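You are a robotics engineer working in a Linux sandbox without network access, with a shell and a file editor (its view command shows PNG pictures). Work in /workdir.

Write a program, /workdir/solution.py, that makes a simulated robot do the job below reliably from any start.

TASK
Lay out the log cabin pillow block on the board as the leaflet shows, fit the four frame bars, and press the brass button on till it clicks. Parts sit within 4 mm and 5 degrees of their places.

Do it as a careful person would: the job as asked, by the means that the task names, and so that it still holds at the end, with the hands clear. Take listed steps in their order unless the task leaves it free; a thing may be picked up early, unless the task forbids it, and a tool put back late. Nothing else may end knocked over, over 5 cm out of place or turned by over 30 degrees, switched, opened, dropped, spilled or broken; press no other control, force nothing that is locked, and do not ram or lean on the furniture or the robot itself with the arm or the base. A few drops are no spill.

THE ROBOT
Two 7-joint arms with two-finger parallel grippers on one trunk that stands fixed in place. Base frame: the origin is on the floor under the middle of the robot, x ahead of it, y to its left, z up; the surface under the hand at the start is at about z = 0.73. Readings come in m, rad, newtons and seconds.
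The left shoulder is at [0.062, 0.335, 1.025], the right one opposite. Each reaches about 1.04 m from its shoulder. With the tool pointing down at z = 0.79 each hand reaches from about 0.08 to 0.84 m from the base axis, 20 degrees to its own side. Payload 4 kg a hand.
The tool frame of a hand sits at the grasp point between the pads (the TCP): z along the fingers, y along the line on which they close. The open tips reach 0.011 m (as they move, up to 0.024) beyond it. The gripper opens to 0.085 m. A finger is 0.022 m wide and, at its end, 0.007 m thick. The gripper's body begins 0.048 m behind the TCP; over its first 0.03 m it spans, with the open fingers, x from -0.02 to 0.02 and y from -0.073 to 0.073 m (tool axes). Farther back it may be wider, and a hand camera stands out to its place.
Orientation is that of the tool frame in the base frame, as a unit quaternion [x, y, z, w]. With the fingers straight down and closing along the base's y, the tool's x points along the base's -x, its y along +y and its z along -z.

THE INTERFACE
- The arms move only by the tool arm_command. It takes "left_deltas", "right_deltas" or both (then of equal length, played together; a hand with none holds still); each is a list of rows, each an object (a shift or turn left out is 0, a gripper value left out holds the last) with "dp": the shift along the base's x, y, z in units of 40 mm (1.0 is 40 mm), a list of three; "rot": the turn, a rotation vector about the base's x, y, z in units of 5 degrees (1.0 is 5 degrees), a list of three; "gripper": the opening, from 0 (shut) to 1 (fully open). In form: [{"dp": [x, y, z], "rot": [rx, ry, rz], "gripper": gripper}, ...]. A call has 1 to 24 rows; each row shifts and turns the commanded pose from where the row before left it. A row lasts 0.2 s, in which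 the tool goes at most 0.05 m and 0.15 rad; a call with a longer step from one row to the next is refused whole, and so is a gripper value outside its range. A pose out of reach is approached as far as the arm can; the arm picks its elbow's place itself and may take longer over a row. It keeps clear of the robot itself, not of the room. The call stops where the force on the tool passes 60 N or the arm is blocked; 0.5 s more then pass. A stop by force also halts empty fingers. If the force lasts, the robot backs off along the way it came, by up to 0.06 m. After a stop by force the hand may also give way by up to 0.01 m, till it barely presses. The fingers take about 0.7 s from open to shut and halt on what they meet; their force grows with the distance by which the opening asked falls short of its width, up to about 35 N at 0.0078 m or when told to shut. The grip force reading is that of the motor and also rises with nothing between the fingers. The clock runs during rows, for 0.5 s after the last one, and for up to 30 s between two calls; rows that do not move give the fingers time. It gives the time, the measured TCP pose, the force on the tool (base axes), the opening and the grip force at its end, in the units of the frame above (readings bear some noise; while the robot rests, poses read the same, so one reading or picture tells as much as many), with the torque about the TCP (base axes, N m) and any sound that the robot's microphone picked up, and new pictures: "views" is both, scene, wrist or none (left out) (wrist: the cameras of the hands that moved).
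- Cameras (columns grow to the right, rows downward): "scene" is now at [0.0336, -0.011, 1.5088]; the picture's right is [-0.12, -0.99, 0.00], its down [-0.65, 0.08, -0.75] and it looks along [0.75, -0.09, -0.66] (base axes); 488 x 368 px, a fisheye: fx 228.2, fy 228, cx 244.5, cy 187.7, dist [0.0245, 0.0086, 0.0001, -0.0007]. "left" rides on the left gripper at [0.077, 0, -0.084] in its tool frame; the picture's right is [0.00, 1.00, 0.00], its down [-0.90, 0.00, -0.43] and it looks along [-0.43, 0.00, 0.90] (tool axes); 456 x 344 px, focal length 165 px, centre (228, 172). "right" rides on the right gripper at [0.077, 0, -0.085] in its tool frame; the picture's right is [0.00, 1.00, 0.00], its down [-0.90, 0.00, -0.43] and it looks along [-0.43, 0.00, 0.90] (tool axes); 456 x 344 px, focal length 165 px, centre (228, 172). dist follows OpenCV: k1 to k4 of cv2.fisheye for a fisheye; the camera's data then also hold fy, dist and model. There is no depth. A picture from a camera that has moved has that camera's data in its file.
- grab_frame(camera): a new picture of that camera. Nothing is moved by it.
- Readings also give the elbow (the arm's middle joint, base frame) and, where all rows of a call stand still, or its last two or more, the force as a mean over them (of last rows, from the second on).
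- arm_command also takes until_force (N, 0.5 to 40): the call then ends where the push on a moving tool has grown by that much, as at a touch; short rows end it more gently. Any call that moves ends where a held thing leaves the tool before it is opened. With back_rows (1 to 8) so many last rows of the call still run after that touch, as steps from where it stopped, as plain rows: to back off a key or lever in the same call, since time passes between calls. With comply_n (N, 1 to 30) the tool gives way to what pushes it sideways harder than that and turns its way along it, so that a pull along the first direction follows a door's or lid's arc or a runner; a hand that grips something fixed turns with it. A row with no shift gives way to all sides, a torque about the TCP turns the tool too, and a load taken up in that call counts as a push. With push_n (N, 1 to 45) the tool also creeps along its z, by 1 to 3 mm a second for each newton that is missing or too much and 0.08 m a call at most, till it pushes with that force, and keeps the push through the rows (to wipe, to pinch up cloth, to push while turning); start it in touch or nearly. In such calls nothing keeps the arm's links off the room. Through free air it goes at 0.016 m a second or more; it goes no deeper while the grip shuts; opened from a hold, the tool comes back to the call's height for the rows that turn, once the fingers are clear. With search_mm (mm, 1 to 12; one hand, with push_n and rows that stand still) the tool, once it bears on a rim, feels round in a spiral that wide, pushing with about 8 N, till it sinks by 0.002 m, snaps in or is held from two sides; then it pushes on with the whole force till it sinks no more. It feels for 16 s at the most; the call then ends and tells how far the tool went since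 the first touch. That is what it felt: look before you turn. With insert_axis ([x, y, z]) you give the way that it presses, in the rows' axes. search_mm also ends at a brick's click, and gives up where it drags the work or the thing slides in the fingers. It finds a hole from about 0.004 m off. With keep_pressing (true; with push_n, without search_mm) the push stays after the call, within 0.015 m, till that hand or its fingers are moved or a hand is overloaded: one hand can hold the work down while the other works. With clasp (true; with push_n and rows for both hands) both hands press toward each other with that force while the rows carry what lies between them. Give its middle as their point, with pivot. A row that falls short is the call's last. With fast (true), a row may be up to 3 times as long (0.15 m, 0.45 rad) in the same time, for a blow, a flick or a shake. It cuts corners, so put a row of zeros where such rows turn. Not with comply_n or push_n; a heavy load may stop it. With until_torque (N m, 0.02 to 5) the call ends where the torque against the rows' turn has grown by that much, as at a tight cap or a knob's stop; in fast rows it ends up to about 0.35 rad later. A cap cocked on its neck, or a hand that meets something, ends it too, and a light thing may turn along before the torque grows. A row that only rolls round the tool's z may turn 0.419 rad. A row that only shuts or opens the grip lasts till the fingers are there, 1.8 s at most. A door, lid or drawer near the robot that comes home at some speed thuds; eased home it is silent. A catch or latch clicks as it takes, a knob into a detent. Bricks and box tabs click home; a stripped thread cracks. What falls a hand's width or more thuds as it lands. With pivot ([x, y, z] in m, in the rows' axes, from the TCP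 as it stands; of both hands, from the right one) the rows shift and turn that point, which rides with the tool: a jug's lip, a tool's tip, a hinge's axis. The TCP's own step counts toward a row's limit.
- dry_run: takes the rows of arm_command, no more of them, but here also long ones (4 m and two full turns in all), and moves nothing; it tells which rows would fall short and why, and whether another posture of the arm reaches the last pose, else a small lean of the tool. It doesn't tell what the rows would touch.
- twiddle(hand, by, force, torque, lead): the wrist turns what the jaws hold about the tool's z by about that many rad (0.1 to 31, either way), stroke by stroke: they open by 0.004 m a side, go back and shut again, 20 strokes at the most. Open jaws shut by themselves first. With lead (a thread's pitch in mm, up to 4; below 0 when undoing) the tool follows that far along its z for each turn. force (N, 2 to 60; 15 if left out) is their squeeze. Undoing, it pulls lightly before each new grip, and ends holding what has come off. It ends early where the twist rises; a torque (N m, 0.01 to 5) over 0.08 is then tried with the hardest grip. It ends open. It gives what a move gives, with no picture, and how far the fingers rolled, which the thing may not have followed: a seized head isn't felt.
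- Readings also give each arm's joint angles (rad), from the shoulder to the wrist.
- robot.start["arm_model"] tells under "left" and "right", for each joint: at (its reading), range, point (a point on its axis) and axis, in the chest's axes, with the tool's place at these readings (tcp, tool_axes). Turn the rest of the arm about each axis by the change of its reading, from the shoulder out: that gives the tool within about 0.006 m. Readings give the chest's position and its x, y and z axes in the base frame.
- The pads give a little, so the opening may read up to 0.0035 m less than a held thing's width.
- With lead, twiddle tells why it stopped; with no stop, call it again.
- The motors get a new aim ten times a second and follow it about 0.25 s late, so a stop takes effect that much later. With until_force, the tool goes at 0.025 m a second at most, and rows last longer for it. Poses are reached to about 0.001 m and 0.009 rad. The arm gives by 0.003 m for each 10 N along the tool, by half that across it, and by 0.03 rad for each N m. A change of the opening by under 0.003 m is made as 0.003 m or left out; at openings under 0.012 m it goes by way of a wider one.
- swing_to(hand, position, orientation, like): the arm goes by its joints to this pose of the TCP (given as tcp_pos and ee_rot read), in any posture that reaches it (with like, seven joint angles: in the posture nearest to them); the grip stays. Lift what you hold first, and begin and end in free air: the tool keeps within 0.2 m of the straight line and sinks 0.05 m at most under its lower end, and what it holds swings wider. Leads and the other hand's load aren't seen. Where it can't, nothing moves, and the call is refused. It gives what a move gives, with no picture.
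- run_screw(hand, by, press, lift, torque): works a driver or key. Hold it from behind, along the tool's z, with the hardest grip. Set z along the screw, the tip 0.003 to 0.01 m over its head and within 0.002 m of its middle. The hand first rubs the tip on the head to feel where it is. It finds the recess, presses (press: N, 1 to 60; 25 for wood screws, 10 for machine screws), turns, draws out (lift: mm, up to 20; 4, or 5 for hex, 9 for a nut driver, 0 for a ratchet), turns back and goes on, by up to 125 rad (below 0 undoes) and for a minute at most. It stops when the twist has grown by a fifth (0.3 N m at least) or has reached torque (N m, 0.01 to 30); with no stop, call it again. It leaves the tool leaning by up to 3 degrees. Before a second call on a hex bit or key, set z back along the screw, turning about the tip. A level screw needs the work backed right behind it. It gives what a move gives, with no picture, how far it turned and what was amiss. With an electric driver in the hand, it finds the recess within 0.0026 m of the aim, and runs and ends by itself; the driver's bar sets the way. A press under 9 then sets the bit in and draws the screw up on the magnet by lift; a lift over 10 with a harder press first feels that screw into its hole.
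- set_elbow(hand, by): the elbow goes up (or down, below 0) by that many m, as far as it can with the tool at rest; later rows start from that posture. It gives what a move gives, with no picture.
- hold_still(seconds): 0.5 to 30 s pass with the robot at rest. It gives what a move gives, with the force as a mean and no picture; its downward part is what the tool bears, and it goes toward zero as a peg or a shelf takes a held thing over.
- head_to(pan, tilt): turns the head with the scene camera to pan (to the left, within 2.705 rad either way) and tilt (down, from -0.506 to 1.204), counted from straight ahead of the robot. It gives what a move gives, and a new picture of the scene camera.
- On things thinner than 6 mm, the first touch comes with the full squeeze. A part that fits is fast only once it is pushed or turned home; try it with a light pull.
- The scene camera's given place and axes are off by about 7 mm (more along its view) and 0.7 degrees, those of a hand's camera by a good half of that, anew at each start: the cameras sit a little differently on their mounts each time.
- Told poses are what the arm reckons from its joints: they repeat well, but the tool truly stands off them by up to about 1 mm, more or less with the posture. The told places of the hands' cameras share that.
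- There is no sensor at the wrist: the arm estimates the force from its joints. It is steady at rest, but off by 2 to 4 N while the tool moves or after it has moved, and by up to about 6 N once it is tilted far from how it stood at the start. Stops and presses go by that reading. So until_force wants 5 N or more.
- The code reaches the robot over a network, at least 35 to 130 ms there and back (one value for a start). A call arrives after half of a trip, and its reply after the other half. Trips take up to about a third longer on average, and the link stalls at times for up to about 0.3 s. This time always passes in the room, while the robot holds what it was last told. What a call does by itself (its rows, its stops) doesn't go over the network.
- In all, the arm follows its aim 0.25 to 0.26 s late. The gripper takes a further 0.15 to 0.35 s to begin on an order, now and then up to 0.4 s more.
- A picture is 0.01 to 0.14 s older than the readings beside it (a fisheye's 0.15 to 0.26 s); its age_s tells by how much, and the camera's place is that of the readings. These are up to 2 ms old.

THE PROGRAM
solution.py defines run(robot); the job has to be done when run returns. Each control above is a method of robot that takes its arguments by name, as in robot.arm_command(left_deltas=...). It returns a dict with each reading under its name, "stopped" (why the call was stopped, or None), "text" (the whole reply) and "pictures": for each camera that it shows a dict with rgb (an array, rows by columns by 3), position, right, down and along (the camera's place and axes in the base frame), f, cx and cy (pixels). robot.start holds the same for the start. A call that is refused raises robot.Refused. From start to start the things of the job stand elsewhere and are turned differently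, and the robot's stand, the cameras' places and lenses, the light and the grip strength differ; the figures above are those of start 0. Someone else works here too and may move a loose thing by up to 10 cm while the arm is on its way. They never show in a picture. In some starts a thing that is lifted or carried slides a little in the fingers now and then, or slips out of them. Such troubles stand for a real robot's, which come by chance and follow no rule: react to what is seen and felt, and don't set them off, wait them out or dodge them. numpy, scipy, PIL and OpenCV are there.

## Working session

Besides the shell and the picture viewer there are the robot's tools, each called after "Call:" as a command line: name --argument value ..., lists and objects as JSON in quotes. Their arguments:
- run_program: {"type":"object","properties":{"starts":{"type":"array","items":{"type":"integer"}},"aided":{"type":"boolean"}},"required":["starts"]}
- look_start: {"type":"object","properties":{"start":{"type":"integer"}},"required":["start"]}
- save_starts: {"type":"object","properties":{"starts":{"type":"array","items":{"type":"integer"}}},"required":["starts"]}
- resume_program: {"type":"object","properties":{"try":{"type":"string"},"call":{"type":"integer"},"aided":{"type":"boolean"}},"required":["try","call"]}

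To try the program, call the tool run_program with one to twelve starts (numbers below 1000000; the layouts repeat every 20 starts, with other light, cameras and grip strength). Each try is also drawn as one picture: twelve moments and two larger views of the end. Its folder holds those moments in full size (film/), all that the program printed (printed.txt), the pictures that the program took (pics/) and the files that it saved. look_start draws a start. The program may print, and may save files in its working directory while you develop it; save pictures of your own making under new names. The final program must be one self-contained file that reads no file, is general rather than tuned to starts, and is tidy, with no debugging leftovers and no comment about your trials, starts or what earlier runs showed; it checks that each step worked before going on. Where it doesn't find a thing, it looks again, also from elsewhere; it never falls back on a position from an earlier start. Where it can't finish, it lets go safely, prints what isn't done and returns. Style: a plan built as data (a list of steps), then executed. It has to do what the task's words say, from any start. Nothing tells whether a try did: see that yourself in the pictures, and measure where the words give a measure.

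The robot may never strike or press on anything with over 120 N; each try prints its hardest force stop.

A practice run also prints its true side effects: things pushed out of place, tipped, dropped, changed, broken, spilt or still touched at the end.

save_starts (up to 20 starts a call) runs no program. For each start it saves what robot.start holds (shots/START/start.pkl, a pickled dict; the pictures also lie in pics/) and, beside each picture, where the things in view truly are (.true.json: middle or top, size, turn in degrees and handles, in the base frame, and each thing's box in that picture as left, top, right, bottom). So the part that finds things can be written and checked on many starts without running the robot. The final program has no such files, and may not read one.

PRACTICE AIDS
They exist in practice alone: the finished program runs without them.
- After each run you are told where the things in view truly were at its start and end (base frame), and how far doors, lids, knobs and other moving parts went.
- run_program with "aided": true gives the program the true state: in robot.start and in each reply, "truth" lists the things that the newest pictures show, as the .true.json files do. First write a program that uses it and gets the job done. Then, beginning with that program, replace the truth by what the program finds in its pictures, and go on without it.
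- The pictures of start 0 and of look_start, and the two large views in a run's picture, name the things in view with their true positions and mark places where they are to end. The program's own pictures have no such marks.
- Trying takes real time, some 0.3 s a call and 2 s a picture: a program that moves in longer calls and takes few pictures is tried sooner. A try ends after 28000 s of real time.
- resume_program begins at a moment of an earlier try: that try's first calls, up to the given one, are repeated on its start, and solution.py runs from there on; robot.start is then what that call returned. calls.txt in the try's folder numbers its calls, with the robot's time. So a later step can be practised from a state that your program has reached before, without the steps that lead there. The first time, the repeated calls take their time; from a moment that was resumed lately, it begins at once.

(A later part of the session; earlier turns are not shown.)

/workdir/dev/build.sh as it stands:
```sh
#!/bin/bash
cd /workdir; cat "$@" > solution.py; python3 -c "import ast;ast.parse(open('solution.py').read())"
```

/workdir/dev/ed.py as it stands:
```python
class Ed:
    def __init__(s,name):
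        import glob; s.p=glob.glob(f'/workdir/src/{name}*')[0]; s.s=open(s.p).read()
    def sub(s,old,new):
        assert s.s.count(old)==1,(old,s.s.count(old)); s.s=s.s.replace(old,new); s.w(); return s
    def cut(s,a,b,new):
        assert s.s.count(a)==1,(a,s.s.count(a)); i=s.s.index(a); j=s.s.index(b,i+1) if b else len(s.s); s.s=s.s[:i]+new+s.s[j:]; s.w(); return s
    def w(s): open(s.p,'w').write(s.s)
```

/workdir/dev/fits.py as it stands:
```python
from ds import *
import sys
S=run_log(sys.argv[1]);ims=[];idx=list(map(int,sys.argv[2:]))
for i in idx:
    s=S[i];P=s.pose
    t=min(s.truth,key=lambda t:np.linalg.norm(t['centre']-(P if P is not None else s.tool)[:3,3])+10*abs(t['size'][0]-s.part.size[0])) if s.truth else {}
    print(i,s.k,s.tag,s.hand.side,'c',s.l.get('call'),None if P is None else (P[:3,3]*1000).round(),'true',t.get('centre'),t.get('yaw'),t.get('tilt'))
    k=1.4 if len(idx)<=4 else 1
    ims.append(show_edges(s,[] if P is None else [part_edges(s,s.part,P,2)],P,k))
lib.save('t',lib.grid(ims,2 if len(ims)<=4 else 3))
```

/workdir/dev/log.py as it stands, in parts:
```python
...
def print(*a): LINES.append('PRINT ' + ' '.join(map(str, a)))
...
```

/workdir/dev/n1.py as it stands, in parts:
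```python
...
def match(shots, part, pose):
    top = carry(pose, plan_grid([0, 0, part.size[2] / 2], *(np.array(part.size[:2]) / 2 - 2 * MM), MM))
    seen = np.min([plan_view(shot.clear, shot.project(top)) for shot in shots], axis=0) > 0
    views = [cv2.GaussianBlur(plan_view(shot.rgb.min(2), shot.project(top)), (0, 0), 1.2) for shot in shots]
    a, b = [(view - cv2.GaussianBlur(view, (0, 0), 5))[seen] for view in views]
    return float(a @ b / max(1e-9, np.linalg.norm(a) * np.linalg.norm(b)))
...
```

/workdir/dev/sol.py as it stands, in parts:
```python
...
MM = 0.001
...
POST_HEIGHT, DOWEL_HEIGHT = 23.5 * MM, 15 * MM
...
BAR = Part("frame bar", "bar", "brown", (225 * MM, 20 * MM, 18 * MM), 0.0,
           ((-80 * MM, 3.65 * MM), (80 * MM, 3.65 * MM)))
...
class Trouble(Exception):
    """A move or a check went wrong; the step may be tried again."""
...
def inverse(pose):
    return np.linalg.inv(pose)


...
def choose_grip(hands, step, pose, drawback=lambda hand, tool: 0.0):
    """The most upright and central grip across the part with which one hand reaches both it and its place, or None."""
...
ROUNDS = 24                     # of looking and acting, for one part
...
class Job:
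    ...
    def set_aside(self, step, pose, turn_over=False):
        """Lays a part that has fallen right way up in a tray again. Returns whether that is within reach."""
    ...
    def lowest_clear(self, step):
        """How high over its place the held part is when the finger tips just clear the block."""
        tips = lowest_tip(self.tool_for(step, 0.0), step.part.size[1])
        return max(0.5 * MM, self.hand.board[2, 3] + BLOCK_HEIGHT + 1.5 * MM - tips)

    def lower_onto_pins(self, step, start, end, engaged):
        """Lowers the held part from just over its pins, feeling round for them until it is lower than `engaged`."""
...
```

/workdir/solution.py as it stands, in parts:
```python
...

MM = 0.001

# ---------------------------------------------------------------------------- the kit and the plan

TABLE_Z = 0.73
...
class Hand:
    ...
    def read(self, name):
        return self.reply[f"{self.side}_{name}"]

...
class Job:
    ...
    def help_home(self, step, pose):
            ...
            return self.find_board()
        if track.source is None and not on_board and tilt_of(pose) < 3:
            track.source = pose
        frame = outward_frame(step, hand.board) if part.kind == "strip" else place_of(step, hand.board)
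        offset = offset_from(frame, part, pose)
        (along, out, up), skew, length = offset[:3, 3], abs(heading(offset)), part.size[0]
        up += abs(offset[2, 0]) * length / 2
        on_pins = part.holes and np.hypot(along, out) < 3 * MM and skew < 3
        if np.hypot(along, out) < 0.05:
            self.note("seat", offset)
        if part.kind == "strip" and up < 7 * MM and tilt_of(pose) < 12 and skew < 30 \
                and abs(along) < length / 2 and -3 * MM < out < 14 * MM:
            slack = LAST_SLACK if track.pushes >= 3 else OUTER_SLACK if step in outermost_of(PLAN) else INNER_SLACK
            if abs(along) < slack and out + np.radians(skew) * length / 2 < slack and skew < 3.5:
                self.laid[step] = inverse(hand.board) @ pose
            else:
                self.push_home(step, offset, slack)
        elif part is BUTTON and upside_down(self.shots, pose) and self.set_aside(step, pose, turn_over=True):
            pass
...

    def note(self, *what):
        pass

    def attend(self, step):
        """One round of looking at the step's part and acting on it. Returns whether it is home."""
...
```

```bash
cd /workdir/dev; cat > e.py <<'E'
from ed import Ed
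Ed('70').sub('''added to its place's
''','''added to its place's
    aslant: bool                # whether the pads meet the part's sides at an angle
''').sub('inverse(in_part), spin))','inverse(in_part), spin, roll != 0))')
Ed('80').sub('''        if part is BAR and hand.opening > part.size[1] + 0.5 * MM:      # taken aslant, it hasn't turned to fit the pads
            grip.held = inverse(grip.tool) @ pose
''','').sub('''        end = min(self.lowest_clear(step), DOWEL_HEIGHT - 5 * MM)
        self.lower_onto_pins(step, over, end, end + 1.5 * MM)
''','''        end = self.lowest_clear(step)
        self.lower_onto_pins(step, over, end, min(end + 1.5 * MM, DOWEL_HEIGHT - 4 * MM))
''').sub('''        """Carries out the step. A fallen part is first set aside, and a block that is in doubt is first looked over."""
        track = self.tracks[step]
        if fallen and self.set_aside(step, pose):
''','''        """Carries out the step, after looking over a block that is in doubt.

        A fallen part is first set aside, and so is a bar that can only be taken aslant where it lies.
        """
        track, grip = self.tracks[step], choose_grip([self.hand], step, pose)
        if (fallen or step.part is BAR and grip and grip.aslant) and self.set_aside(step, pose):
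''').sub('''        raise Trouble(f"the {step.part.name} is nowhere to be seen")

    # ---''','''        self.tracks[step].rounds += ROUNDS // 6
        raise Trouble(f"the {step.part.name} is nowhere to be seen")

    # ---''')
E
python3 e.py; cat ../src/[0-8]*.py > sol.py; cat mkresume.py; grep -E "^17 " ../runs/040_start222/notes.txt | cut -c1-175 | head -70
```

```text
"""mkresume.py RUN CALL [extra code] -> dev/res.py : restores the job's state at that call"""
import sys,pickle,base64,zlib
from sol import *
run,call=sys.argv[1],int(sys.argv[2])
D=pickle.load(open(f'/workdir/runs/{run}/data.pkl','rb'))
st=dict(D['start']);st['pictures']={k:{**v,'rgb':None} for k,v in st['pictures'].items()}
L=[l for l in D['log'] if l['call']<=call]
last={s:[l for l in L if l['side']==s][-1] for s in ('left','right')}
src={}
for l in L:
    if l['tag']=='loose' and l['pose'] is not None and l['k'] not in src: src[l['k']]=l['pose'].tolist()
def pl(x):
    if isinstance(x,np.ndarray): return x.tolist()
    if isinstance(x,dict): return {k:pl(v) for k,v in x.items()}
    if isinstance(x,(list,tuple)): return [pl(v) for v in x]
    if isinstance(x,np.generic): return x.item()
    return x
st.pop('text',None);st.pop('truth',None)
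seen=[l for l in L if l['tag']=='loose' and l['pose'] is not None][-1]
S=pl(dict(start=st,hands={s:{k:l[k] for k in ('mount','white','board')} for s,l in last.items()},laid=L[-1]['laid'],src=src,side=L[-1]['side'],seen=(seen['k'],seen['pose'])))
open('res.py','w').write(f'''
STATE = {S!r}
_init = Job.__init__
def init(self, robot):
    now = robot.start; robot.start = STATE['start']
    _init(self, robot)
    for h in self.hands:
        h.reply = now; h.aim = h.pose
        for k, v in STATE['hands'][h.side].items(): setattr(h, k, np.array(v, np.float32 if k == 'white' else float))
        if h.side == STATE['side']: self.hand = h
    self.move_board(self.hand.board)
    self.laid = {{PLAN[k]: np.array(p) for k, p in STATE['laid'].items()}}
    for k, p in STATE['src'].items(): self.tracks[PLAN[k]].source = np.array(p); self.tracks[PLAN[k]].rounds = 1
    self.tracks[PLAN[STATE['seen'][0]]].last_seen = np.array(STATE['seen'][1])
    {sys.argv[3] if len(sys.argv)>3 else ''}
Job.__init__ = init
Job.prepare = lambda self: None
ROUNDS = 7
''')
17 r t1671 c653 view   [411.4, -367.1, 743.1] yaw 0.0 pitch 0.0 ((0.93), 0.9) #244
17 r t1674 c654 loose  [410.9, -367.3, 743.1] yaw 0.1 pitch 0.0 [((0.91), 736), ((1.0), 743), ((0.36), 759), ((1.0), 742)] #245
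17 r t1674 c654 found  [410.9, -367.3, 743.1] yaw 0.1 pitch 0.0 [((0.91), 736), ((1.0), 743), ((0.36), 759), ((1.0), 742)] #245
17 r t1679 c655 board  [-0.3, -0.0, 0.0] [0.0, -0.0, 0.2] ((0.9), (1039.0)) #246
17 r t1683 c656 view   [411.3, -366.8, 743.1] yaw 0.2 pitch 0.0 ((1.0), 0.9) #247
17 r t1686 c657 loose  [411.3, -367.1, 743.1] yaw 0.2 pitch 0.0 [((0.66), 736), ((0.99), 743), ((0.47), 759), ((0.99), 744)] #248
17 r t1686 c657 found  [411.3, -367.1, 743.1] yaw 0.2 pitch 0.0 [((0.66), 736), ((0.99), 743), ((0.47), 759), ((0.99), 744)] #248
17 r t1686 c657 crowd 0.00 [0.0, -0.0, 21.7] [-180.0, -0.0, -0.0] [((0.66), 736), ((0.99), 743), ((0.47), 759), ((0.99), 744)] #248
17 r t1690 c660 shut   [0.3, 0.6, 0.3] [-0.2, 0.2, 0.1] ('None', [-0.9, 0.7, 0.4], 0.0231)
17 r t1697 c666 TROUBLE INJECTED at 0.22 None ('None', [0.0, 0.9, -0.7], 0.0)
17 r t1700 c667 view   None ((0.2), 0.0) #249
17 r t1700 c667 moved  [423.4, -304.0, 743.1] yaw 0.0 pitch 0.0 ((0.2), 0.0) #249
17 r t1701 c668 view   [425.2, -302.4, 743.1] yaw 0.1 pitch 0.0 ((0.79), 0.87) #250
17 r t1704 c669 loose  [424.7, -302.6, 743.1] yaw 0.2 pitch 0.0 [((0.9), 736), ((0.91), 743), ((0.42), 759), ((0.94), 742)] #251
17 r t1704 c669 found  [424.7, -302.6, 743.1] yaw 0.2 pitch 0.0 [((0.9), 736), ((0.91), 743), ((0.42), 759), ((0.94), 742)] #251
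17 r t1704 c669 crowd 0.00 [0.0, -0.0, 21.7] [-180.0, -0.0, -0.0] [((0.9), 736), ((0.91), 743), ((0.42), 759), ((0.94), 742)] #251
17 r t1708 c672 shut   [0.3, 0.1, -0.2] [-0.0, 0.2, -0.3] ('None', [-1.5, -0.4, 1.0], 0.0231)
17 r t1713 c674 TROUBLE the right arm stopped: stopped in row 13 (right hand): the held thing left the tool; the commanded pose is now the measured one None [((0.9), 736), ((0
17 r t1715 c675 view   None ((0.17), 0.0) #252
17 r t1715 c675 sought [457.7, -101.0, 743.1] yaw 16.0 pitch 0.0 ((0.17), 0.0) #252
17 r t1718 c676 loose  [458.9, -100.7, 754.2] yaw 4.5 pitch 0.0 [((0.83), 736), ((0.79), 743), ((0.57), 759), ((0.86), 747)] #253
17 r t1718 c676 found  [458.9, -100.7, 754.2] yaw 4.5 pitch 0.0 [((0.83), 736), ((0.79), 743), ((0.57), 759), ((0.86), 747)] #253
17 r t1718 c676 crowd 0.33 [9.8, -0.0, 22.1] [-176.1, 0.0, 37.4] [((0.83), 736), ((0.79), 743), ((0.57), 759), ((0.86), 747)] #253
17 r t1725 c679 blocked [-3.5, 0.0, -6.5] [0.0, -0.1, -1.1] ('stopped in row 6 (righ', [1.8, 0.6, 3.0], 0.0343)
17 r t1725 c679 TROUBLE the fingers met something beside the brass button None ('stopped in row 6 (righ', [1.8, 0.6, 3.0], 0.0343)
17 r t1729 c681 view   [461.7, -94.6, 754.2] yaw 4.6 pitch -0.0 ((0.86), 0.84) #254
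17 r t1732 c682 loose  [458.9, -101.9, 751.0] yaw 5.9 pitch 0.0 [((0.66), 736), ((0.88), 743), ((0.67), 759), ((0.78), 742)] #255
17 r t1732 c682 found  [458.9, -101.9, 751.0] yaw 5.9 pitch 0.0 [((0.66), 736), ((0.88), 743), ((0.67), 759), ((0.78), 742)] #255
17 r t1732 c682 crowd 0.45 [0.0, -0.0, 21.7] [-180.0, -0.0, -0.0] [((0.66), 736), ((0.88), 743), ((0.67), 759), ((0.78), 742)] #255
17 r t1736 c684 blocked [-0.6, -0.6, -10.6] [0.0, -0.1, -0.8] ('stopped in row 5 (righ', [-2.2, -1.0, 0.9], 0.034)
17 r t1736 c684 TROUBLE the fingers met something beside the brass button None ('stopped in row 5 (righ', [-2.2, -1.0, 0.9], 0.034)
17 r t1739 c686 view   [460.9, -96.7, 751.0] yaw 5.9 pitch 0.0 ((0.8), 0.85) #256
17 r t1742 c687 loose  [458.0, -98.9, 739.3] yaw -10.9 pitch -7.0 [((0.6), 736), ((0.75), 743), ((0.61), 759), ((0.76), 739)] #257
17 r t1742 c687 found  [458.0, -98.9, 739.3] yaw -10.9 pitch -7.0 [((0.6), 736), ((0.75), 743), ((0.61), 759), ((0.76), 739)] #257
17 r t1742 c687 board  [0.0, 0.1, -0.0] [-0.0, 0.0, -0.1] ((0.82), (1024.0)) #257
17 r t1742 c687 crowd 0.50 [0.0, -0.0, 21.7] [-180.0, -0.0, -0.0] ((0.82), (1024.0)) #257
17 r t1747 c690 blocked [-1.3, -6.2, -20.9] [1.4, 0.1, -1.4] ('stopped in row 4 (righ', [-1.9, 0.0, 1.8], 0.0354)
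17 r t1747 c690 TROUBLE the fingers met something beside the brass button None ('stopped in row 4 (righ', [-1.9, 0.0, 1.8], 0.0354)
17 r t1751 c692 view   [458.7, -98.7, 739.3] yaw -10.9 pitch -0.0 ((0.83), 0.83) #258
17 r t1754 c693 loose  [460.1, -100.9, 754.8] yaw -0.4 pitch 0.0 [((0.75), 736), ((0.87), 743), ((0.7), 759), ((0.71), 743)] #259
17 r t1754 c693 found  [460.1, -100.9, 754.8] yaw -0.4 pitch 0.0 [((0.75), 736), ((0.87), 743), ((0.7), 759), ((0.71), 743)] #259
17 r t1763 c697 drag   [-0.1, -18.0, -0.0] [0.0, 0.0, 0.0] ('None', [-0.9, -1.3, 2.8], 0.0)
17 r t1763 c697 TROUBLE the brass button lay where the fingers couldn't take it None ('None', [-0.9, -1.3, 2.8], 0.0)
17 r t1767 c699 view   None ((0.0), 0.07) #260
17 r t1767 c699 sought [458.0, -104.9, 743.1] yaw 16.0 pitch 0.0 ((0.0), 0.07) #260
17 r t1770 c700 loose  [456.9, -104.8, 743.1] yaw 16.1 pitch -0.0 [((0.67), 736), ((0.83), 743), ((0.57), 759), ((0.54), 747)] #261
17 r t1770 c700 found  [456.9, -104.8, 743.1] yaw 16.1 pitch -0.0 [((0.67), 736), ((0.83), 743), ((0.57), 759), ((0.54), 747)] #261
17 r t1770 c700 crowd 0.14 [6.6, -0.0, 22.9] [-178.2, 0.0, 25.1] [((0.67), 736), ((0.83), 743), ((0.57), 759), ((0.54), 747)] #261
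17 r t1774 c703 blocked [-4.3, -0.0, -17.9] [-0.2, 0.4, -0.3] ('stopped in row 4 (righ', [1.5, -0.6, 1.9], 0.034)
17 r t1774 c703 TROUBLE the fingers met something beside the brass button None ('stopped in row 4 (righ', [1.5, -0.6, 1.9], 0.034)
17 r t1778 c705 view   [458.2, -104.8, 743.1] yaw 16.0 pitch 0.0 ((0.75), 0.89) #262
17 r t1781 c706 loose  [458.1, -104.5, 743.1] yaw 16.0 pitch -0.0 [((0.61), 736), ((0.83), 743), ((0.68), 759), ((0.75), 741)] #263
17 r t1781 c706 found  [458.1, -104.5, 743.1] yaw 16.0 pitch -0.0 [((0.61), 736), ((0.83), 743), ((0.68), 759), ((0.75), 741)] #263
17 r t1781 c706 crowd 0.13 [9.8, -0.0, 22.1] [-176.1, 0.0, 37.4] [((0.61), 736), ((0.83), 743), ((0.68), 759), ((0.75), 741)] #263
17 r t1785 c709 blocked [-7.1, -0.4, -16.8] [0.3, 0.2, -0.4] ('stopped in row 4 (righ', [-0.4, 0.3, 3.2], 0.034)
17 r t1785 c709 TROUBLE the fingers met something beside the brass button None ('stopped in row 4 (righ', [-0.4, 0.3, 3.2], 0.034)
17 r t1789 c711 view   [458.0, -105.0, 743.1] yaw 15.9 pitch 0.0 ((0.81), 0.81) #264
17 r t1792 c712 loose  [457.9, -104.6, 743.1] yaw 15.9 pitch -0.0 [((0.54), 736), ((0.86), 743), ((0.66), 759), ((0.88), 742)] #265
17 r t1792 c712 found  [457.9, -104.6, 743.1] yaw 15.9 pitch -0.0 [((0.54), 736), ((0.86), 743), ((0.66), 759), ((0.88), 742)] #265
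17 r t1800 c716 drag   [-7.7, 26.9, 0.0] [0.0, 0.0, 0.0] ('None', [-2.6, -4.9, 5.1], 0.0)
17 r t1800 c716 TROUBLE the brass button lay where the fingers couldn't take it None ('None', [-2.6, -4.9, 5.1], 0.0)
17 r t1804 c718 board  [-1.1, 0.6, 0.0] [0.0, 0.0, -1.6] ((0.42), (119.0)) #266
17 r t1804 c718 view   None ((0.26), 0.04) #266
17 r t1804 c718 moved  [458.0, -101.9, 743.1] yaw 16.0 pitch 0.0 ((0.26), 0.04) #266
17 r t1805 c719 view   [458.2, -96.6, 743.1] yaw 16.0 pitch -0.0 ((0.82), 0.9) #267
17 r t1808 c720 loose  [458.1, -100.8, 751.7] yaw 2.4 pitch 0.0 [((0.77), 736), ((0.84), 743), ((0.47), 759), ((0.49), 745)] #268
17 r t1808 c720 found  [458.1, -100.8, 751.7] yaw 2.4 pitch 0.0 [((0.77), 736), ((0.84), 743), ((0.47), 759), ((0.49), 745)] #268
17 r t1808 c720 crowd 0.00 [0.0, -0.0, 21.7] [-180.0, -0.0, -0.0] [((0.77), 736), ((0.84), 743), ((0.47), 759), ((0.49), 745)] #268
17 r t1814 c724 shut   [1.0, -0.7, 0.6] [-0.3, 0.2, -0.3] ('None', [1.5, -1.4, -1.6], 0.0119)
17 r t1821 c730 stood  [1.9, -0.1, -14.9] [-0.6, 0.1, -0.2] ('stopped in row 5 (righ', [0.9, 0.2, 1.2], 0.0119)
```

```bash
cd /workdir/dev; python3 fits.py 040_start222 253 255 261 268; cd ..; sed -i "s/    self.move_board(self.hand.board)$/    self.move_board(self.hand.board); self.first_board = self.hand.board/" dev/mkresume.py; grep -n "first_board" dev/mkresume.py | head -2;  grep -E "^16 " runs/040_start226/notes.txt | head -1 | cut -c1-60; grep -E "^15 " runs/040_start226/notes.txt | tail -1 | cut -c1-60
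```

```text
253 17 loose right c 676 [459. -98. 747.] true None None None
255 17 loose right c 682 [459. -96. 743.] true None None None
261 17 loose right c 700 [ 457. -105.  743.] true [0.489, 0.0, 0.75] -2.0 0
268 17 loose right c 720 [457. -96. 743.] true None None None
31:    self.move_board(self.hand.board); self.first_board = self.hand.board
16 r t1459 c614 view   None ((0.55), 0.99) #220
15 l t1449 c612 seat   [0.0, -0.5, 0.0] [0.0, 0.0, -0.2] ((0
```

View /workdir/dev/t.png

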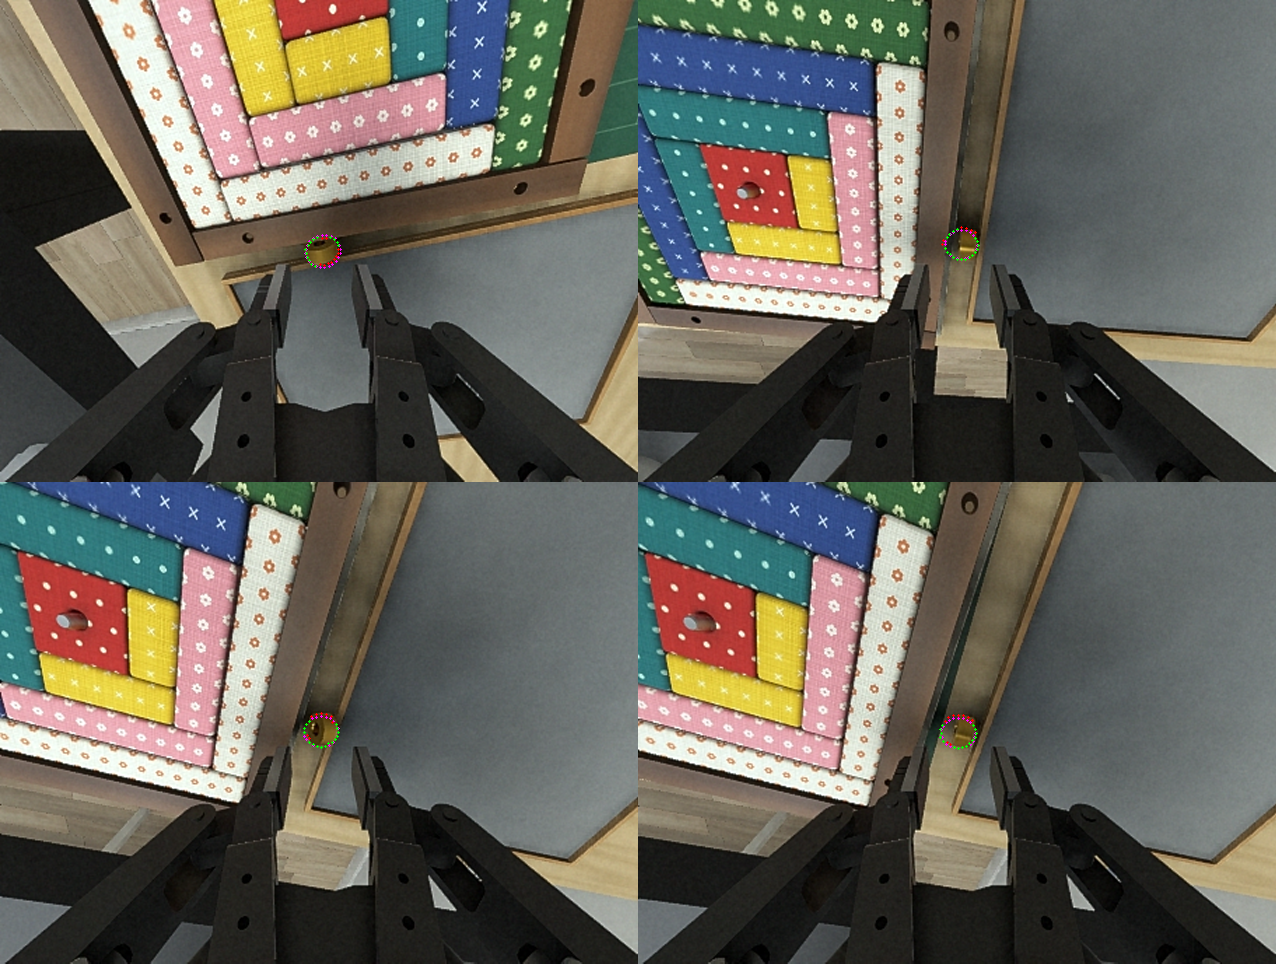

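```bash
cd /workdir/dev; python3 mkresume.py 040_start226 613; cd ..; dev/build.sh src/[0-9]*.py dev/log.py dev/res.py; cat dev/last.sh
```

```text
#!/bin/bash
cd /workdir; d=$(ls -d runs/* | tail -1); grep -vE " (view|board|loose|crowd|sought) " $d/notes.txt | grep -vE "^( [0-9]|1[0-2]) .*(seat|found)" | head -${1:-24} | sed -E 's/ [0-9S*]+\/-?[0-9]+\/-?[0-9]+//g' | cut -c1-170
```

Call:
resume_program --try "040_start226" --call 613 --aided true

```text
start 226: the program ran to its end; ended at 1636 s after 80 calls; force stops 0; side effects: none; picture: runs/041_start226/film.png
truly, at the start (base frame, m): patchwork board middle [0.529, 0.057, 0.748], turned -88.0 degrees; middle patch middle [0.437, -0.159, 0.745], turned -159.0 degrees; short calico strip middle [0.575, 0.246, 0.745], turned -89.0 degrees; long calico strip middle [0.417, 0.435, 0.745], turned -89.0 degrees; short calico strip middle [0.41, -0.27, 0.745], turned -90.0 degrees; long calico strip middle [0.566, -0.174, 0.745], turned -90.0 degrees; short calico strip middle [0.471, 0.272, 0.745], turned -89.0 degrees; long calico strip middle [0.469, 0.411, 0.745], turned -89.0 degrees; short calico strip middle [0.566, -0.313, 0.745], turned -90.0 degrees; long calico strip middle [0.462, -0.3, 0.745], turned -90.0 degrees; short calico strip middle [0.419, 0.297, 0.745], turned -89.0 degrees; long calico strip middle [0.574, 0.386, 0.745], turned -89.0 degrees; short calico strip middle [0.514, -0.28, 0.745], turned -90.0 degrees; long calico strip middle [0.522, 0.348, 0.745], turned -89.0 degrees; frame bar middle [0.626, 0.349, 0.746], turned -89.0 degrees; frame bar middle [0.641, -0.245, 0.746], turned -81.0 degrees
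truly, at the end (base frame, m): patchwork board middle [0.53, 0.057, 0.748], turned -88.0 degrees; middle patch middle [0.53, 0.057, 0.75], turned -178.0 degrees; short calico strip middle [0.531, 0.021, 0.75], turned 2.0 degrees; long calico strip middle [0.493, 0.044, 0.75], turned -88.0 degrees; short calico strip middle [0.515, 0.095, 0.75], turned -177.0 degrees; long calico strip middle [0.566, 0.059, 0.75], turned -88.0 degrees; short calico strip middle [0.531, -0.005, 0.75], turned 2.0 degrees; long calico strip middle [0.467, 0.042, 0.75], turned -88.0 degrees; short calico strip middle [0.513, 0.12, 0.75], turned -177.0 degrees; long calico strip middle [0.592, 0.06, 0.75], turned -88.0 degrees; short calico strip middle [0.532, -0.032, 0.75], turned 2.0 degrees; long calico strip middle [0.441, 0.041, 0.75], turned -88.0 degrees; short calico strip middle [0.512, 0.146, 0.75], turned -177.0 degrees; long calico strip middle [0.618, 0.061, 0.75], turned -88.0 degrees; frame bar middle [0.643, 0.072, 0.751], turned -87.0 degrees; frame bar middle [0.545, -0.056, 0.751], turned -177.0 degrees
['PRINT All done.'] troubles 1 moved 1
```

```bash
cd /workdir; dev/last.sh 30; cd dev; python3 mkresume.py 040_start223 488; cd ..; dev/build.sh src/[0-9]*.py dev/log.py dev/res.py
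```

```text
15 l t1462 c2 found  [417.6, 42.5, 750.6] yaw 92.4 pitch -0.0 #1
15 l t1462 c2 seat   [0.0, -0.5, -0.0] [-0.0, 0.0, -0.3] ((0.7), (660.0)) #1
16 r t1501 c12 found  [829.2, -285.4, 738.5] yaw 92.5 pitch 0.0 #3
16 r t1507 c15 shut   [-0.2, 0.4, -0.3] [0.1, -0.1, 0.1] ('None', [1.8, -1.7, -0.1], 0.0211)
16 r t1524 c24 found  [502.3, -268.3, 745.5] yaw 93.1 pitch 0.0 #5
16 r t1529 c27 shut   [-0.2, -0.3, 0.4] [0.3, -0.2, -0.1] ('None', [0.7, -1.2, -1.0], 0.02)
16 r t1536 c29 held   [0.0, -0.0, 0.1] [0.0, 0.2, -0.1] ((0.53), 0.88) #6
16 r t1543 c35 low    [0.4, 0.3, 14.1] [-0.2, -0.5, -0.1] ('None', [-1.9, -4.9, 8.9], 0.02)
16 r t1548 c40 low    [2.4, 0.7, 14.5] [0.5, -0.1, 0.0] ('None', [-3.3, -2.8, 9.4], 0.02)
16 r t1552 c43 low    [-1.1, -0.1, 7.4] [-0.2, 0.1, 0.0] ('None', [1.8, 0.2, -0.7], 0.02)
16 r t1561 c47 found  [515.3, 168.2, 750.5] yaw 2.2 pitch -0.0 #8
16 r t1561 c47 seat   [-0.3, -0.3, -0.0] [0.0, 0.0, -0.0] ((0.67), (881.0)) #8
17 r t1573 c50 found  [410.1, -355.6, 742.6] yaw 0.2 pitch 0.0 [((0.75), 736), ((0.99), 743), ((0.46), 759), ((1.0), 742)] #10
17 r t1586 c53 found  [410.2, -355.4, 742.6] yaw 0.3 pitch 0.0 [((0.88), 736), ((1.0), 743), ((0.51), 759), ((1.0), 742)] #13
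17 r t1590 c56 shut   [1.4, 0.8, 0.2] [0.0, 0.0, -0.3] ('None', [0.9, -0.5, 0.9], 0.0239)
   c58 HEARD None STOP stopped in row 4 (right hand): the held thing left the tool; the commanded pose is now the measured one
PRINT brass button: the right arm stopped: stopped in row 4 (right hand): the held thing left the tool; the commanded pose is now the measured one
17 r t1592 c58 TROUBLE the right arm stopped: stopped in row 4 (right hand): the held thing left the tool; the commanded pose is now the measured one None ('stopped in ro
17 r t1595 c59 moved  [411.3, -345.1, 742.6] yaw 0.0 pitch 0.0 ((0.26), 0.03) #14
17 r t1599 c61 found  [411.2, -345.5, 742.6] yaw 0.2 pitch 0.0 [((0.86), 736), ((0.93), 743), ((0.45), 759), ((0.97), 742)] #16
17 r t1603 c64 shut   [0.0, 0.4, -0.1] [0.2, 0.0, 0.3] ('None', [-1.2, -0.2, -1.4], 0.0232)
17 r t1611 c67 held   [0.3, 0.0, -0.2] [-0.0, -0.8, 0.0] ((1.0), 0.91) #17
17 r t1614 c69 low    [-0.2, 0.3, 1.7] [0.0, 0.2, -0.2] ('None', [1.2, -0.7, -0.3], 0.0232)
17 r t1622 c74 touch  [0.0, 0.0, 1.7] [0.0, 0.0, 0.0] ('stopped in row 9 (righ', [0.6, -0.8, 0.4], 0.0)
   c77 HEARD snap STOP None
17 r t1630 c77 press  [0.0, 0.0, 0.3] [0.0, 0.0, 0.0] ('None', [-6.4, -7.6, 26.6], 0.0)
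   c78 DRIFT right [-0.8, 0.4, -21.1] [-0.1, -0.2, -0.2]
PRINT All done.
```

Call:
resume_program --try "040_start223" --call 488 --aided true

```text
start 223: the program ran to its end; ended at 1423 s after 76 calls; force stops 0; side effects: none; picture: runs/042_start223/film.png
truly, at the start (base frame, m): patchwork board middle [0.424, 0.057, 0.748], turned -89.0 degrees; middle patch middle [0.352, -0.164, 0.745], turned -54.0 degrees; short calico strip middle [0.466, 0.247, 0.745], turned -90.0 degrees; long calico strip middle [0.31, 0.438, 0.745], turned -90.0 degrees; short calico strip middle [0.31, -0.27, 0.745], turned -90.0 degrees; long calico strip middle [0.466, -0.174, 0.745], turned -90.0 degrees; short calico strip middle [0.362, 0.274, 0.745], turned -90.0 degrees; long calico strip middle [0.362, 0.413, 0.745], turned -90.0 degrees; short calico strip middle [0.466, -0.313, 0.745], turned -90.0 degrees; long calico strip middle [0.362, -0.3, 0.745], turned -90.0 degrees; short calico strip middle [0.31, 0.3, 0.745], turned -90.0 degrees; long calico strip middle [0.466, 0.387, 0.745], turned -90.0 degrees; short calico strip middle [0.414, -0.28, 0.745], turned -90.0 degrees; long calico strip middle [0.414, 0.35, 0.745], turned -90.0 degrees; frame bar middle [0.518, 0.35, 0.746], turned -90.0 degrees; frame bar middle [0.518, -0.25, 0.746], turned -90.0 degrees
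truly, at the end (base frame, m): patchwork board middle [0.378, 0.034, 0.748], turned -89.0 degrees; middle patch middle [0.378, 0.033, 0.75], turned -89.0 degrees; short calico strip middle [0.378, -0.004, 0.75], turned 1.0 degrees; long calico strip middle [0.341, 0.019, 0.75], turned -89.0 degrees; short calico strip middle [0.365, 0.07, 0.75], turned -179.0 degrees; long calico strip middle [0.415, 0.034, 0.75], turned -89.0 degrees; short calico strip middle [0.379, -0.03, 0.75], turned 1.0 degrees; long calico strip middle [0.315, 0.019, 0.75], turned -89.0 degrees; short calico strip middle [0.363, 0.095, 0.75], turned -179.0 degrees; long calico strip middle [0.441, 0.034, 0.75], turned -89.0 degrees; short calico strip middle [0.38, -0.056, 0.75], turned 1.0 degrees; long calico strip middle [0.289, 0.018, 0.75], turned -89.0 degrees; short calico strip middle [0.363, 0.121, 0.75], turned -179.0 degrees; long calico strip middle [0.467, 0.035, 0.75], turned -89.0 degrees; frame bar middle [0.391, -0.079, 0.751], turned 1.0 degrees; frame bar middle [0.491, 0.046, 0.751], turned -89.0 degrees
['PRINT All done.'] troubles 0 moved 0
```

```bash
cd /workdir; dev/last.sh 12; cat > dev/final.py <<'E'
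"""Builds the final solution.py from src/, without the logging lines."""
import glob,re,sys
s=''.join(open(f).read() for f in sorted(glob.glob('/workdir/src/[0-9]*.py')))
s=s.replace('    def note(self, *what):\n        pass\n\n','')
s=s.replace('        if np.hypot(along, out) < 0.05:\n            self.note("seat", offset)\n','')
s='\n'.join(l for l in s.split('\n') if not re.match(r'\s*(self\.note\(|self\.step = |shots\[-1\]\.stats)',l))
s=re.sub(r'\n+(# -{70,})',r'\n\n\n\1',s)
s=s.replace('MM = 0.001\n\n\n#','MM = 0.001\n\n#').rstrip('\n')+'\n'
compile(s,'s','exec');assert not re.search(r'note\(|\.stats|truth',s)
open(sys.argv[1] if len(sys.argv)>1 else '/workdir/solution.py','w').write(s)
E
python3 dev/final.py /tmp/f.py; wc /tmp/f.py; python3 -m pyflakes /tmp/f.py 2>&1 | head; python3 -m pycodestyle --version 2>&1 | head -1; awk 'length>125{print FILENAME":"FNR": "length}' /tmp/f.py | wc -l; awk 'length>120' /tmp/f.py | wc -l;  awk 'length>125{print length": "$0}' /tmp/f.py
```

```text
14 l t1234 c2 found  [389.4, -79.4, 751.0] yaw 0.8 pitch 0.0 #1
14 l t1234 c2 seat   [1.7, 0.5, -0.0] [0.0, -0.0, -0.1] ((0.73), (640.0)) #1
15 l t1254 c7 found  [570.1, 350.1, 744.8] yaw 90.2 pitch 0.7 #3
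15 l t1259 c10 shut   [-1.4, -0.4, 0.5] [-0.1, 0.1, 0.1] ('None', [0.8, 0.2, 2.8], 0.0199)
15 l t1268 c13 held   [0.3, -0.1, -0.9] [0.0, -0.1, 0.0] ((0.73), 0.83) #4
15 l t1275 c19 low    [-0.3, 0.2, 7.7] [-0.1, 0.1, -0.0] ('None', [-1.2, -0.6, 0.8], 0.0199)
15 l t1283 c23 found  [265.6, 21.3, 751.0] yaw 91.1 pitch -0.0 #6
15 l t1283 c23 seat   [0.3, -0.5, -0.0] [-0.0, 0.0, -0.1] ((0.78), (728.0)) #6
16 r t1325 c34 found  [570.4, -252.0, 743.9] yaw 90.1 pitch 0.5 #8
16 r t1331 c37 shut   [-0.0, -0.1, 0.1] [0.1, 0.2, -0.2] ('None', [-0.3, 0.1, 0.3], 0.0199)
16 r t1340 c40 held   [2.9, 0.2, 1.8] [-0.0, 1.1, -0.1] ((0.93), 0.89) #9
16 r t1345 c43 low    [0.2, 0.3, 9.4] [0.2, -0.1, 0.1] ('None', [-0.2, 0.3, -0.2], 0.0199)
 1684 10450 83367 /tmp/f.py
python3.13: No module named pyflakes
python3.13: No module named pycodestyle
11
32
127:         like = cv2.morphologyEx(like, cv2.MORPH_CLOSE, np.ones((5, 5))) * np.clip(cv2.blur(spots, (7, 7)) / 0.008 - 0.75, 0, 1)
133:             if abs(heading(tool)) > WRIST_YAW or tilt_of(tool) > 42 or not (hand.reaches(tool) and hand.reaches(raised(tool, 0.05))):
132:                 + 2 * max(0.0, tilt_of(tool) - 24) + 200 * max(0.0, hand.outward * (hand.board[1, 3] - pose[1, 3]) - BOARD_SIDE / 2)
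129:         return np.maximum(shot.sample(taken, shot.project(points * [1, 1, 0] + [0, 0, top])) * (points[:, 2] < top + MM), pinned)
129: # For each stroke, in mm: the height of the button's middle before and after, and how far from a pad's middle and end it is held.
129:                 self.travel(hand.within_reach(tool_at(*hand.board[:3, 3] + [x, out * y, z], out * yaw)), FULL_OPENING, look=True)
129:             grip = choose_grip(self.hands, step, guess, lambda hand, tool: 6 * (hand is not self.hand) + self.detour(hand, tool))
127:         beside = plan_grid([0, part.size[1] / 2 + 12 * MM, -part.size[2] / 2], part.size[0] / 2, 8 * MM, 2 * MM).reshape(-1, 3)
126:         yaws = hand.outward * np.arange(0, 121, 30)     # the long swing goes toward the robot or the board, never to the wall
138:         yaw = min((wrapped(yaw + spin) for spin in (0, 180)), key=lambda way: abs(way - heading(hand.aim)) + 500 * (abs(way) > WRIST_YAW))
126:                 if earlier in self.laid and filling(self.hand.shot, earlier.part, self.hand.board @ self.laid[earlier]) < 0.4:
```

```bash
cd /workdir; awk 'length>120 && !/stats|self.note/{print FILENAME":"FNR": "$0}' src/*.py | cut -c5-; python3 - <<'E'
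import ast,re
s=open('/tmp/f.py').read();t=ast.parse(s)
names=[n.name for n in ast.walk(t) if isinstance(n,(ast.FunctionDef,ast.ClassDef))]+[x.id for n in t.body if isinstance(n,ast.Assign) for tg in n.targets for x in ast.walk(tg) if isinstance(x,ast.Name)]+[a.asname or a.name for n in t.body if isinstance(n,(ast.Import,ast.ImportFrom)) for a in n.names]
print('unused:',[n for n in names if len(re.findall(r'\b'+n+r'\b',s))<2])
for f in ast.walk(t):
    if isinstance(f,ast.FunctionDef):
        st={n.id for n in ast.walk(f) if isinstance(n,ast.Name) and isinstance(n.ctx,ast.Store)}|{a.arg for a in f.args.args}
        ld={n.id for n in ast.walk(f) if isinstance(n,ast.Name) and isinstance(n.ctx,ast.Load)}
        if st-ld-{'_','self'}: print(f.name,st-ld-{'_','self'})
E
```

```text
10_kit.py:63: PINS = np.array([(0.0, 0.0, POST_HEIGHT)] + [(step.x + x * (step.turn == 0), step.y + x * (step.turn == 90), DOWEL_HEIGHT)
30_hand.py:46:     legs = np.interp(np.cumsum(speeds) / speeds.sum() * marks[-1], marks, range(len(poses))).clip(0, len(poses) - 1 - 1e-9)
50_board.py:24:     """Looks for the first step from the pale board down to its ground, up to `reach` pixels from where it is expected."""
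60_parts.py:78:     face = ((pixels_of(points - [0, 0, 1] * (part.size[2] - 2 * rounding)) - pixels) * normals).sum(1).clip(0) * (group < 4)
60_parts.py:105:     pose, edges = refine(lambda pose, reach: [part_edges(shot, part, pose, reach) for shot in shots], pose, spread, reaches)
60_parts.py:116:     """As fit_part. A bar's edges tell little of where it is along its length, so one that fits badly is tried slid along."""
60_parts.py:216:         like = cv2.morphologyEx(like, cv2.MORPH_CLOSE, np.ones((5, 5))) * np.clip(cv2.blur(spots, (7, 7)) / 0.008 - 0.75, 0, 1)
60_parts.py:242:     return np.mean([np.percentile(view[radius < 5 * MM], 10) / np.median(view[np.abs(radius - 7.5 * MM) < 1.5 * MM]).clip(1)
70_grips.py:41:             if abs(heading(tool)) > WRIST_YAW or tilt_of(tool) > 42 or not (hand.reaches(tool) and hand.reaches(raised(tool, 0.05))):
70_grips.py:44:                 + 2 * max(0.0, tilt_of(tool) - 24) + 200 * max(0.0, hand.outward * (hand.board[1, 3] - pose[1, 3]) - BOARD_SIDE / 2)
70_grips.py:55:     """A test of how far other parts, the post or the dowels take up these points beside a part, from 0 to 1 for each."""
70_grips.py:64:         return np.maximum(shot.sample(taken, shot.project(points * [1, 1, 0] + [0, 0, top])) * (points[:, 2] < top + MM), pinned)
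70_grips.py:92:     return max(views, key=lambda view: min(0.22, np.linalg.norm(sight_from(view) - sight_from(raised(grip.tool, HOVER)))))
80_job.py:8: # For each stroke, in mm: the height of the button's middle before and after, and how far from a pad's middle and end it is held.
80_job.py:96:             hand.go(hand.within_reach(tool_at(*hand.board[:3, 3] + [x, out * y, z], out * yaw) @ shift(-0.03)), look=True)
80_job.py:128:         if self.hand.drift > 1.4 or hand is not self.hand and distance(self.hand.aim, self.parking_place(self.hand)) > 0.05:
80_job.py:173:             self.travel(hand.within_reach(tool_at(*hand.board[:3, 3] + [0, hand.outward * 0.03, 0.2], -90 * hand.outward)),
80_job.py:215:             return [pose for score, pose in sorted(found, key=lambda seen: 0.5 * distance(seen[1], place) - seen[0])][:2]
80_job.py:222:             for x, y, z, yaw in ((0, 0.1, 0.22, -90), (0, 0.33, 0.26, -90), (-0.1, 0.3, 0.22, 0), (0.08, 0.38, 0.26, 0)):
80_job.py:225:                 self.travel(hand.within_reach(tool_at(*hand.board[:3, 3] + [x, out * y, z], out * yaw)), FULL_OPENING, look=True)
80_job.py:235:             grip = choose_grip(self.hands, step, guess, lambda hand, tool: 6 * (hand is not self.hand) + self.detour(hand, tool))
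80_job.py:258:                 _, pose = max((quality - 0.1, pose), (0.5, rough), fit_part([view], part, rough), key=lambda fit: fit[0])
80_job.py:324:         upright = flat(*pose[:2, 3], lowest + lift + part.size[2] / 2, heading(grip.tool @ grip.held)) @ inverse(grip.held)
80_job.py:328:         return np.abs(self.hand.opening - np.array(part.size[1:])).min() < 3.5 * MM and self.hand.read("grip_force") > 10
80_job.py:331:         """Slides a part sideways with the finger tips on its top: to its freer side first, and then farther to the other."""
80_job.py:332:         beside = plan_grid([0, part.size[1] / 2 + 12 * MM, -part.size[2] / 2], part.size[0] / 2, 8 * MM, 2 * MM).reshape(-1, 3)
80_job.py:407:         """Turns the button over in two strokes of the wrist. In between it stands on its rim, with a pad on either side."""
80_job.py:414:         yaws = hand.outward * np.arange(0, 121, 30)     # the long swing goes toward the robot or the board, never to the wall
80_job.py:419:             hand.go([tool(yaw, STROKE[0], before + 3, *in_pads), tool(yaw, STROKE[0], before, *in_pads)], 0.0, step=8 * MM)
80_job.py:569:         yaw = min((wrapped(yaw + spin) for spin in (0, 180)), key=lambda way: abs(way - heading(hand.aim)) + 500 * (abs(way) > WRIST_YAW))
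80_job.py:610:         """One push that brings a strip nearer to its place: at its end once it lies straight, else at its outer side."""
80_job.py:695:                 if earlier in self.laid and filling(self.hand.shot, earlier.part, self.hand.board @ self.laid[earlier]) < 0.4:
unused: ['run']
guesses {'score'}
best_of {'score'}
```

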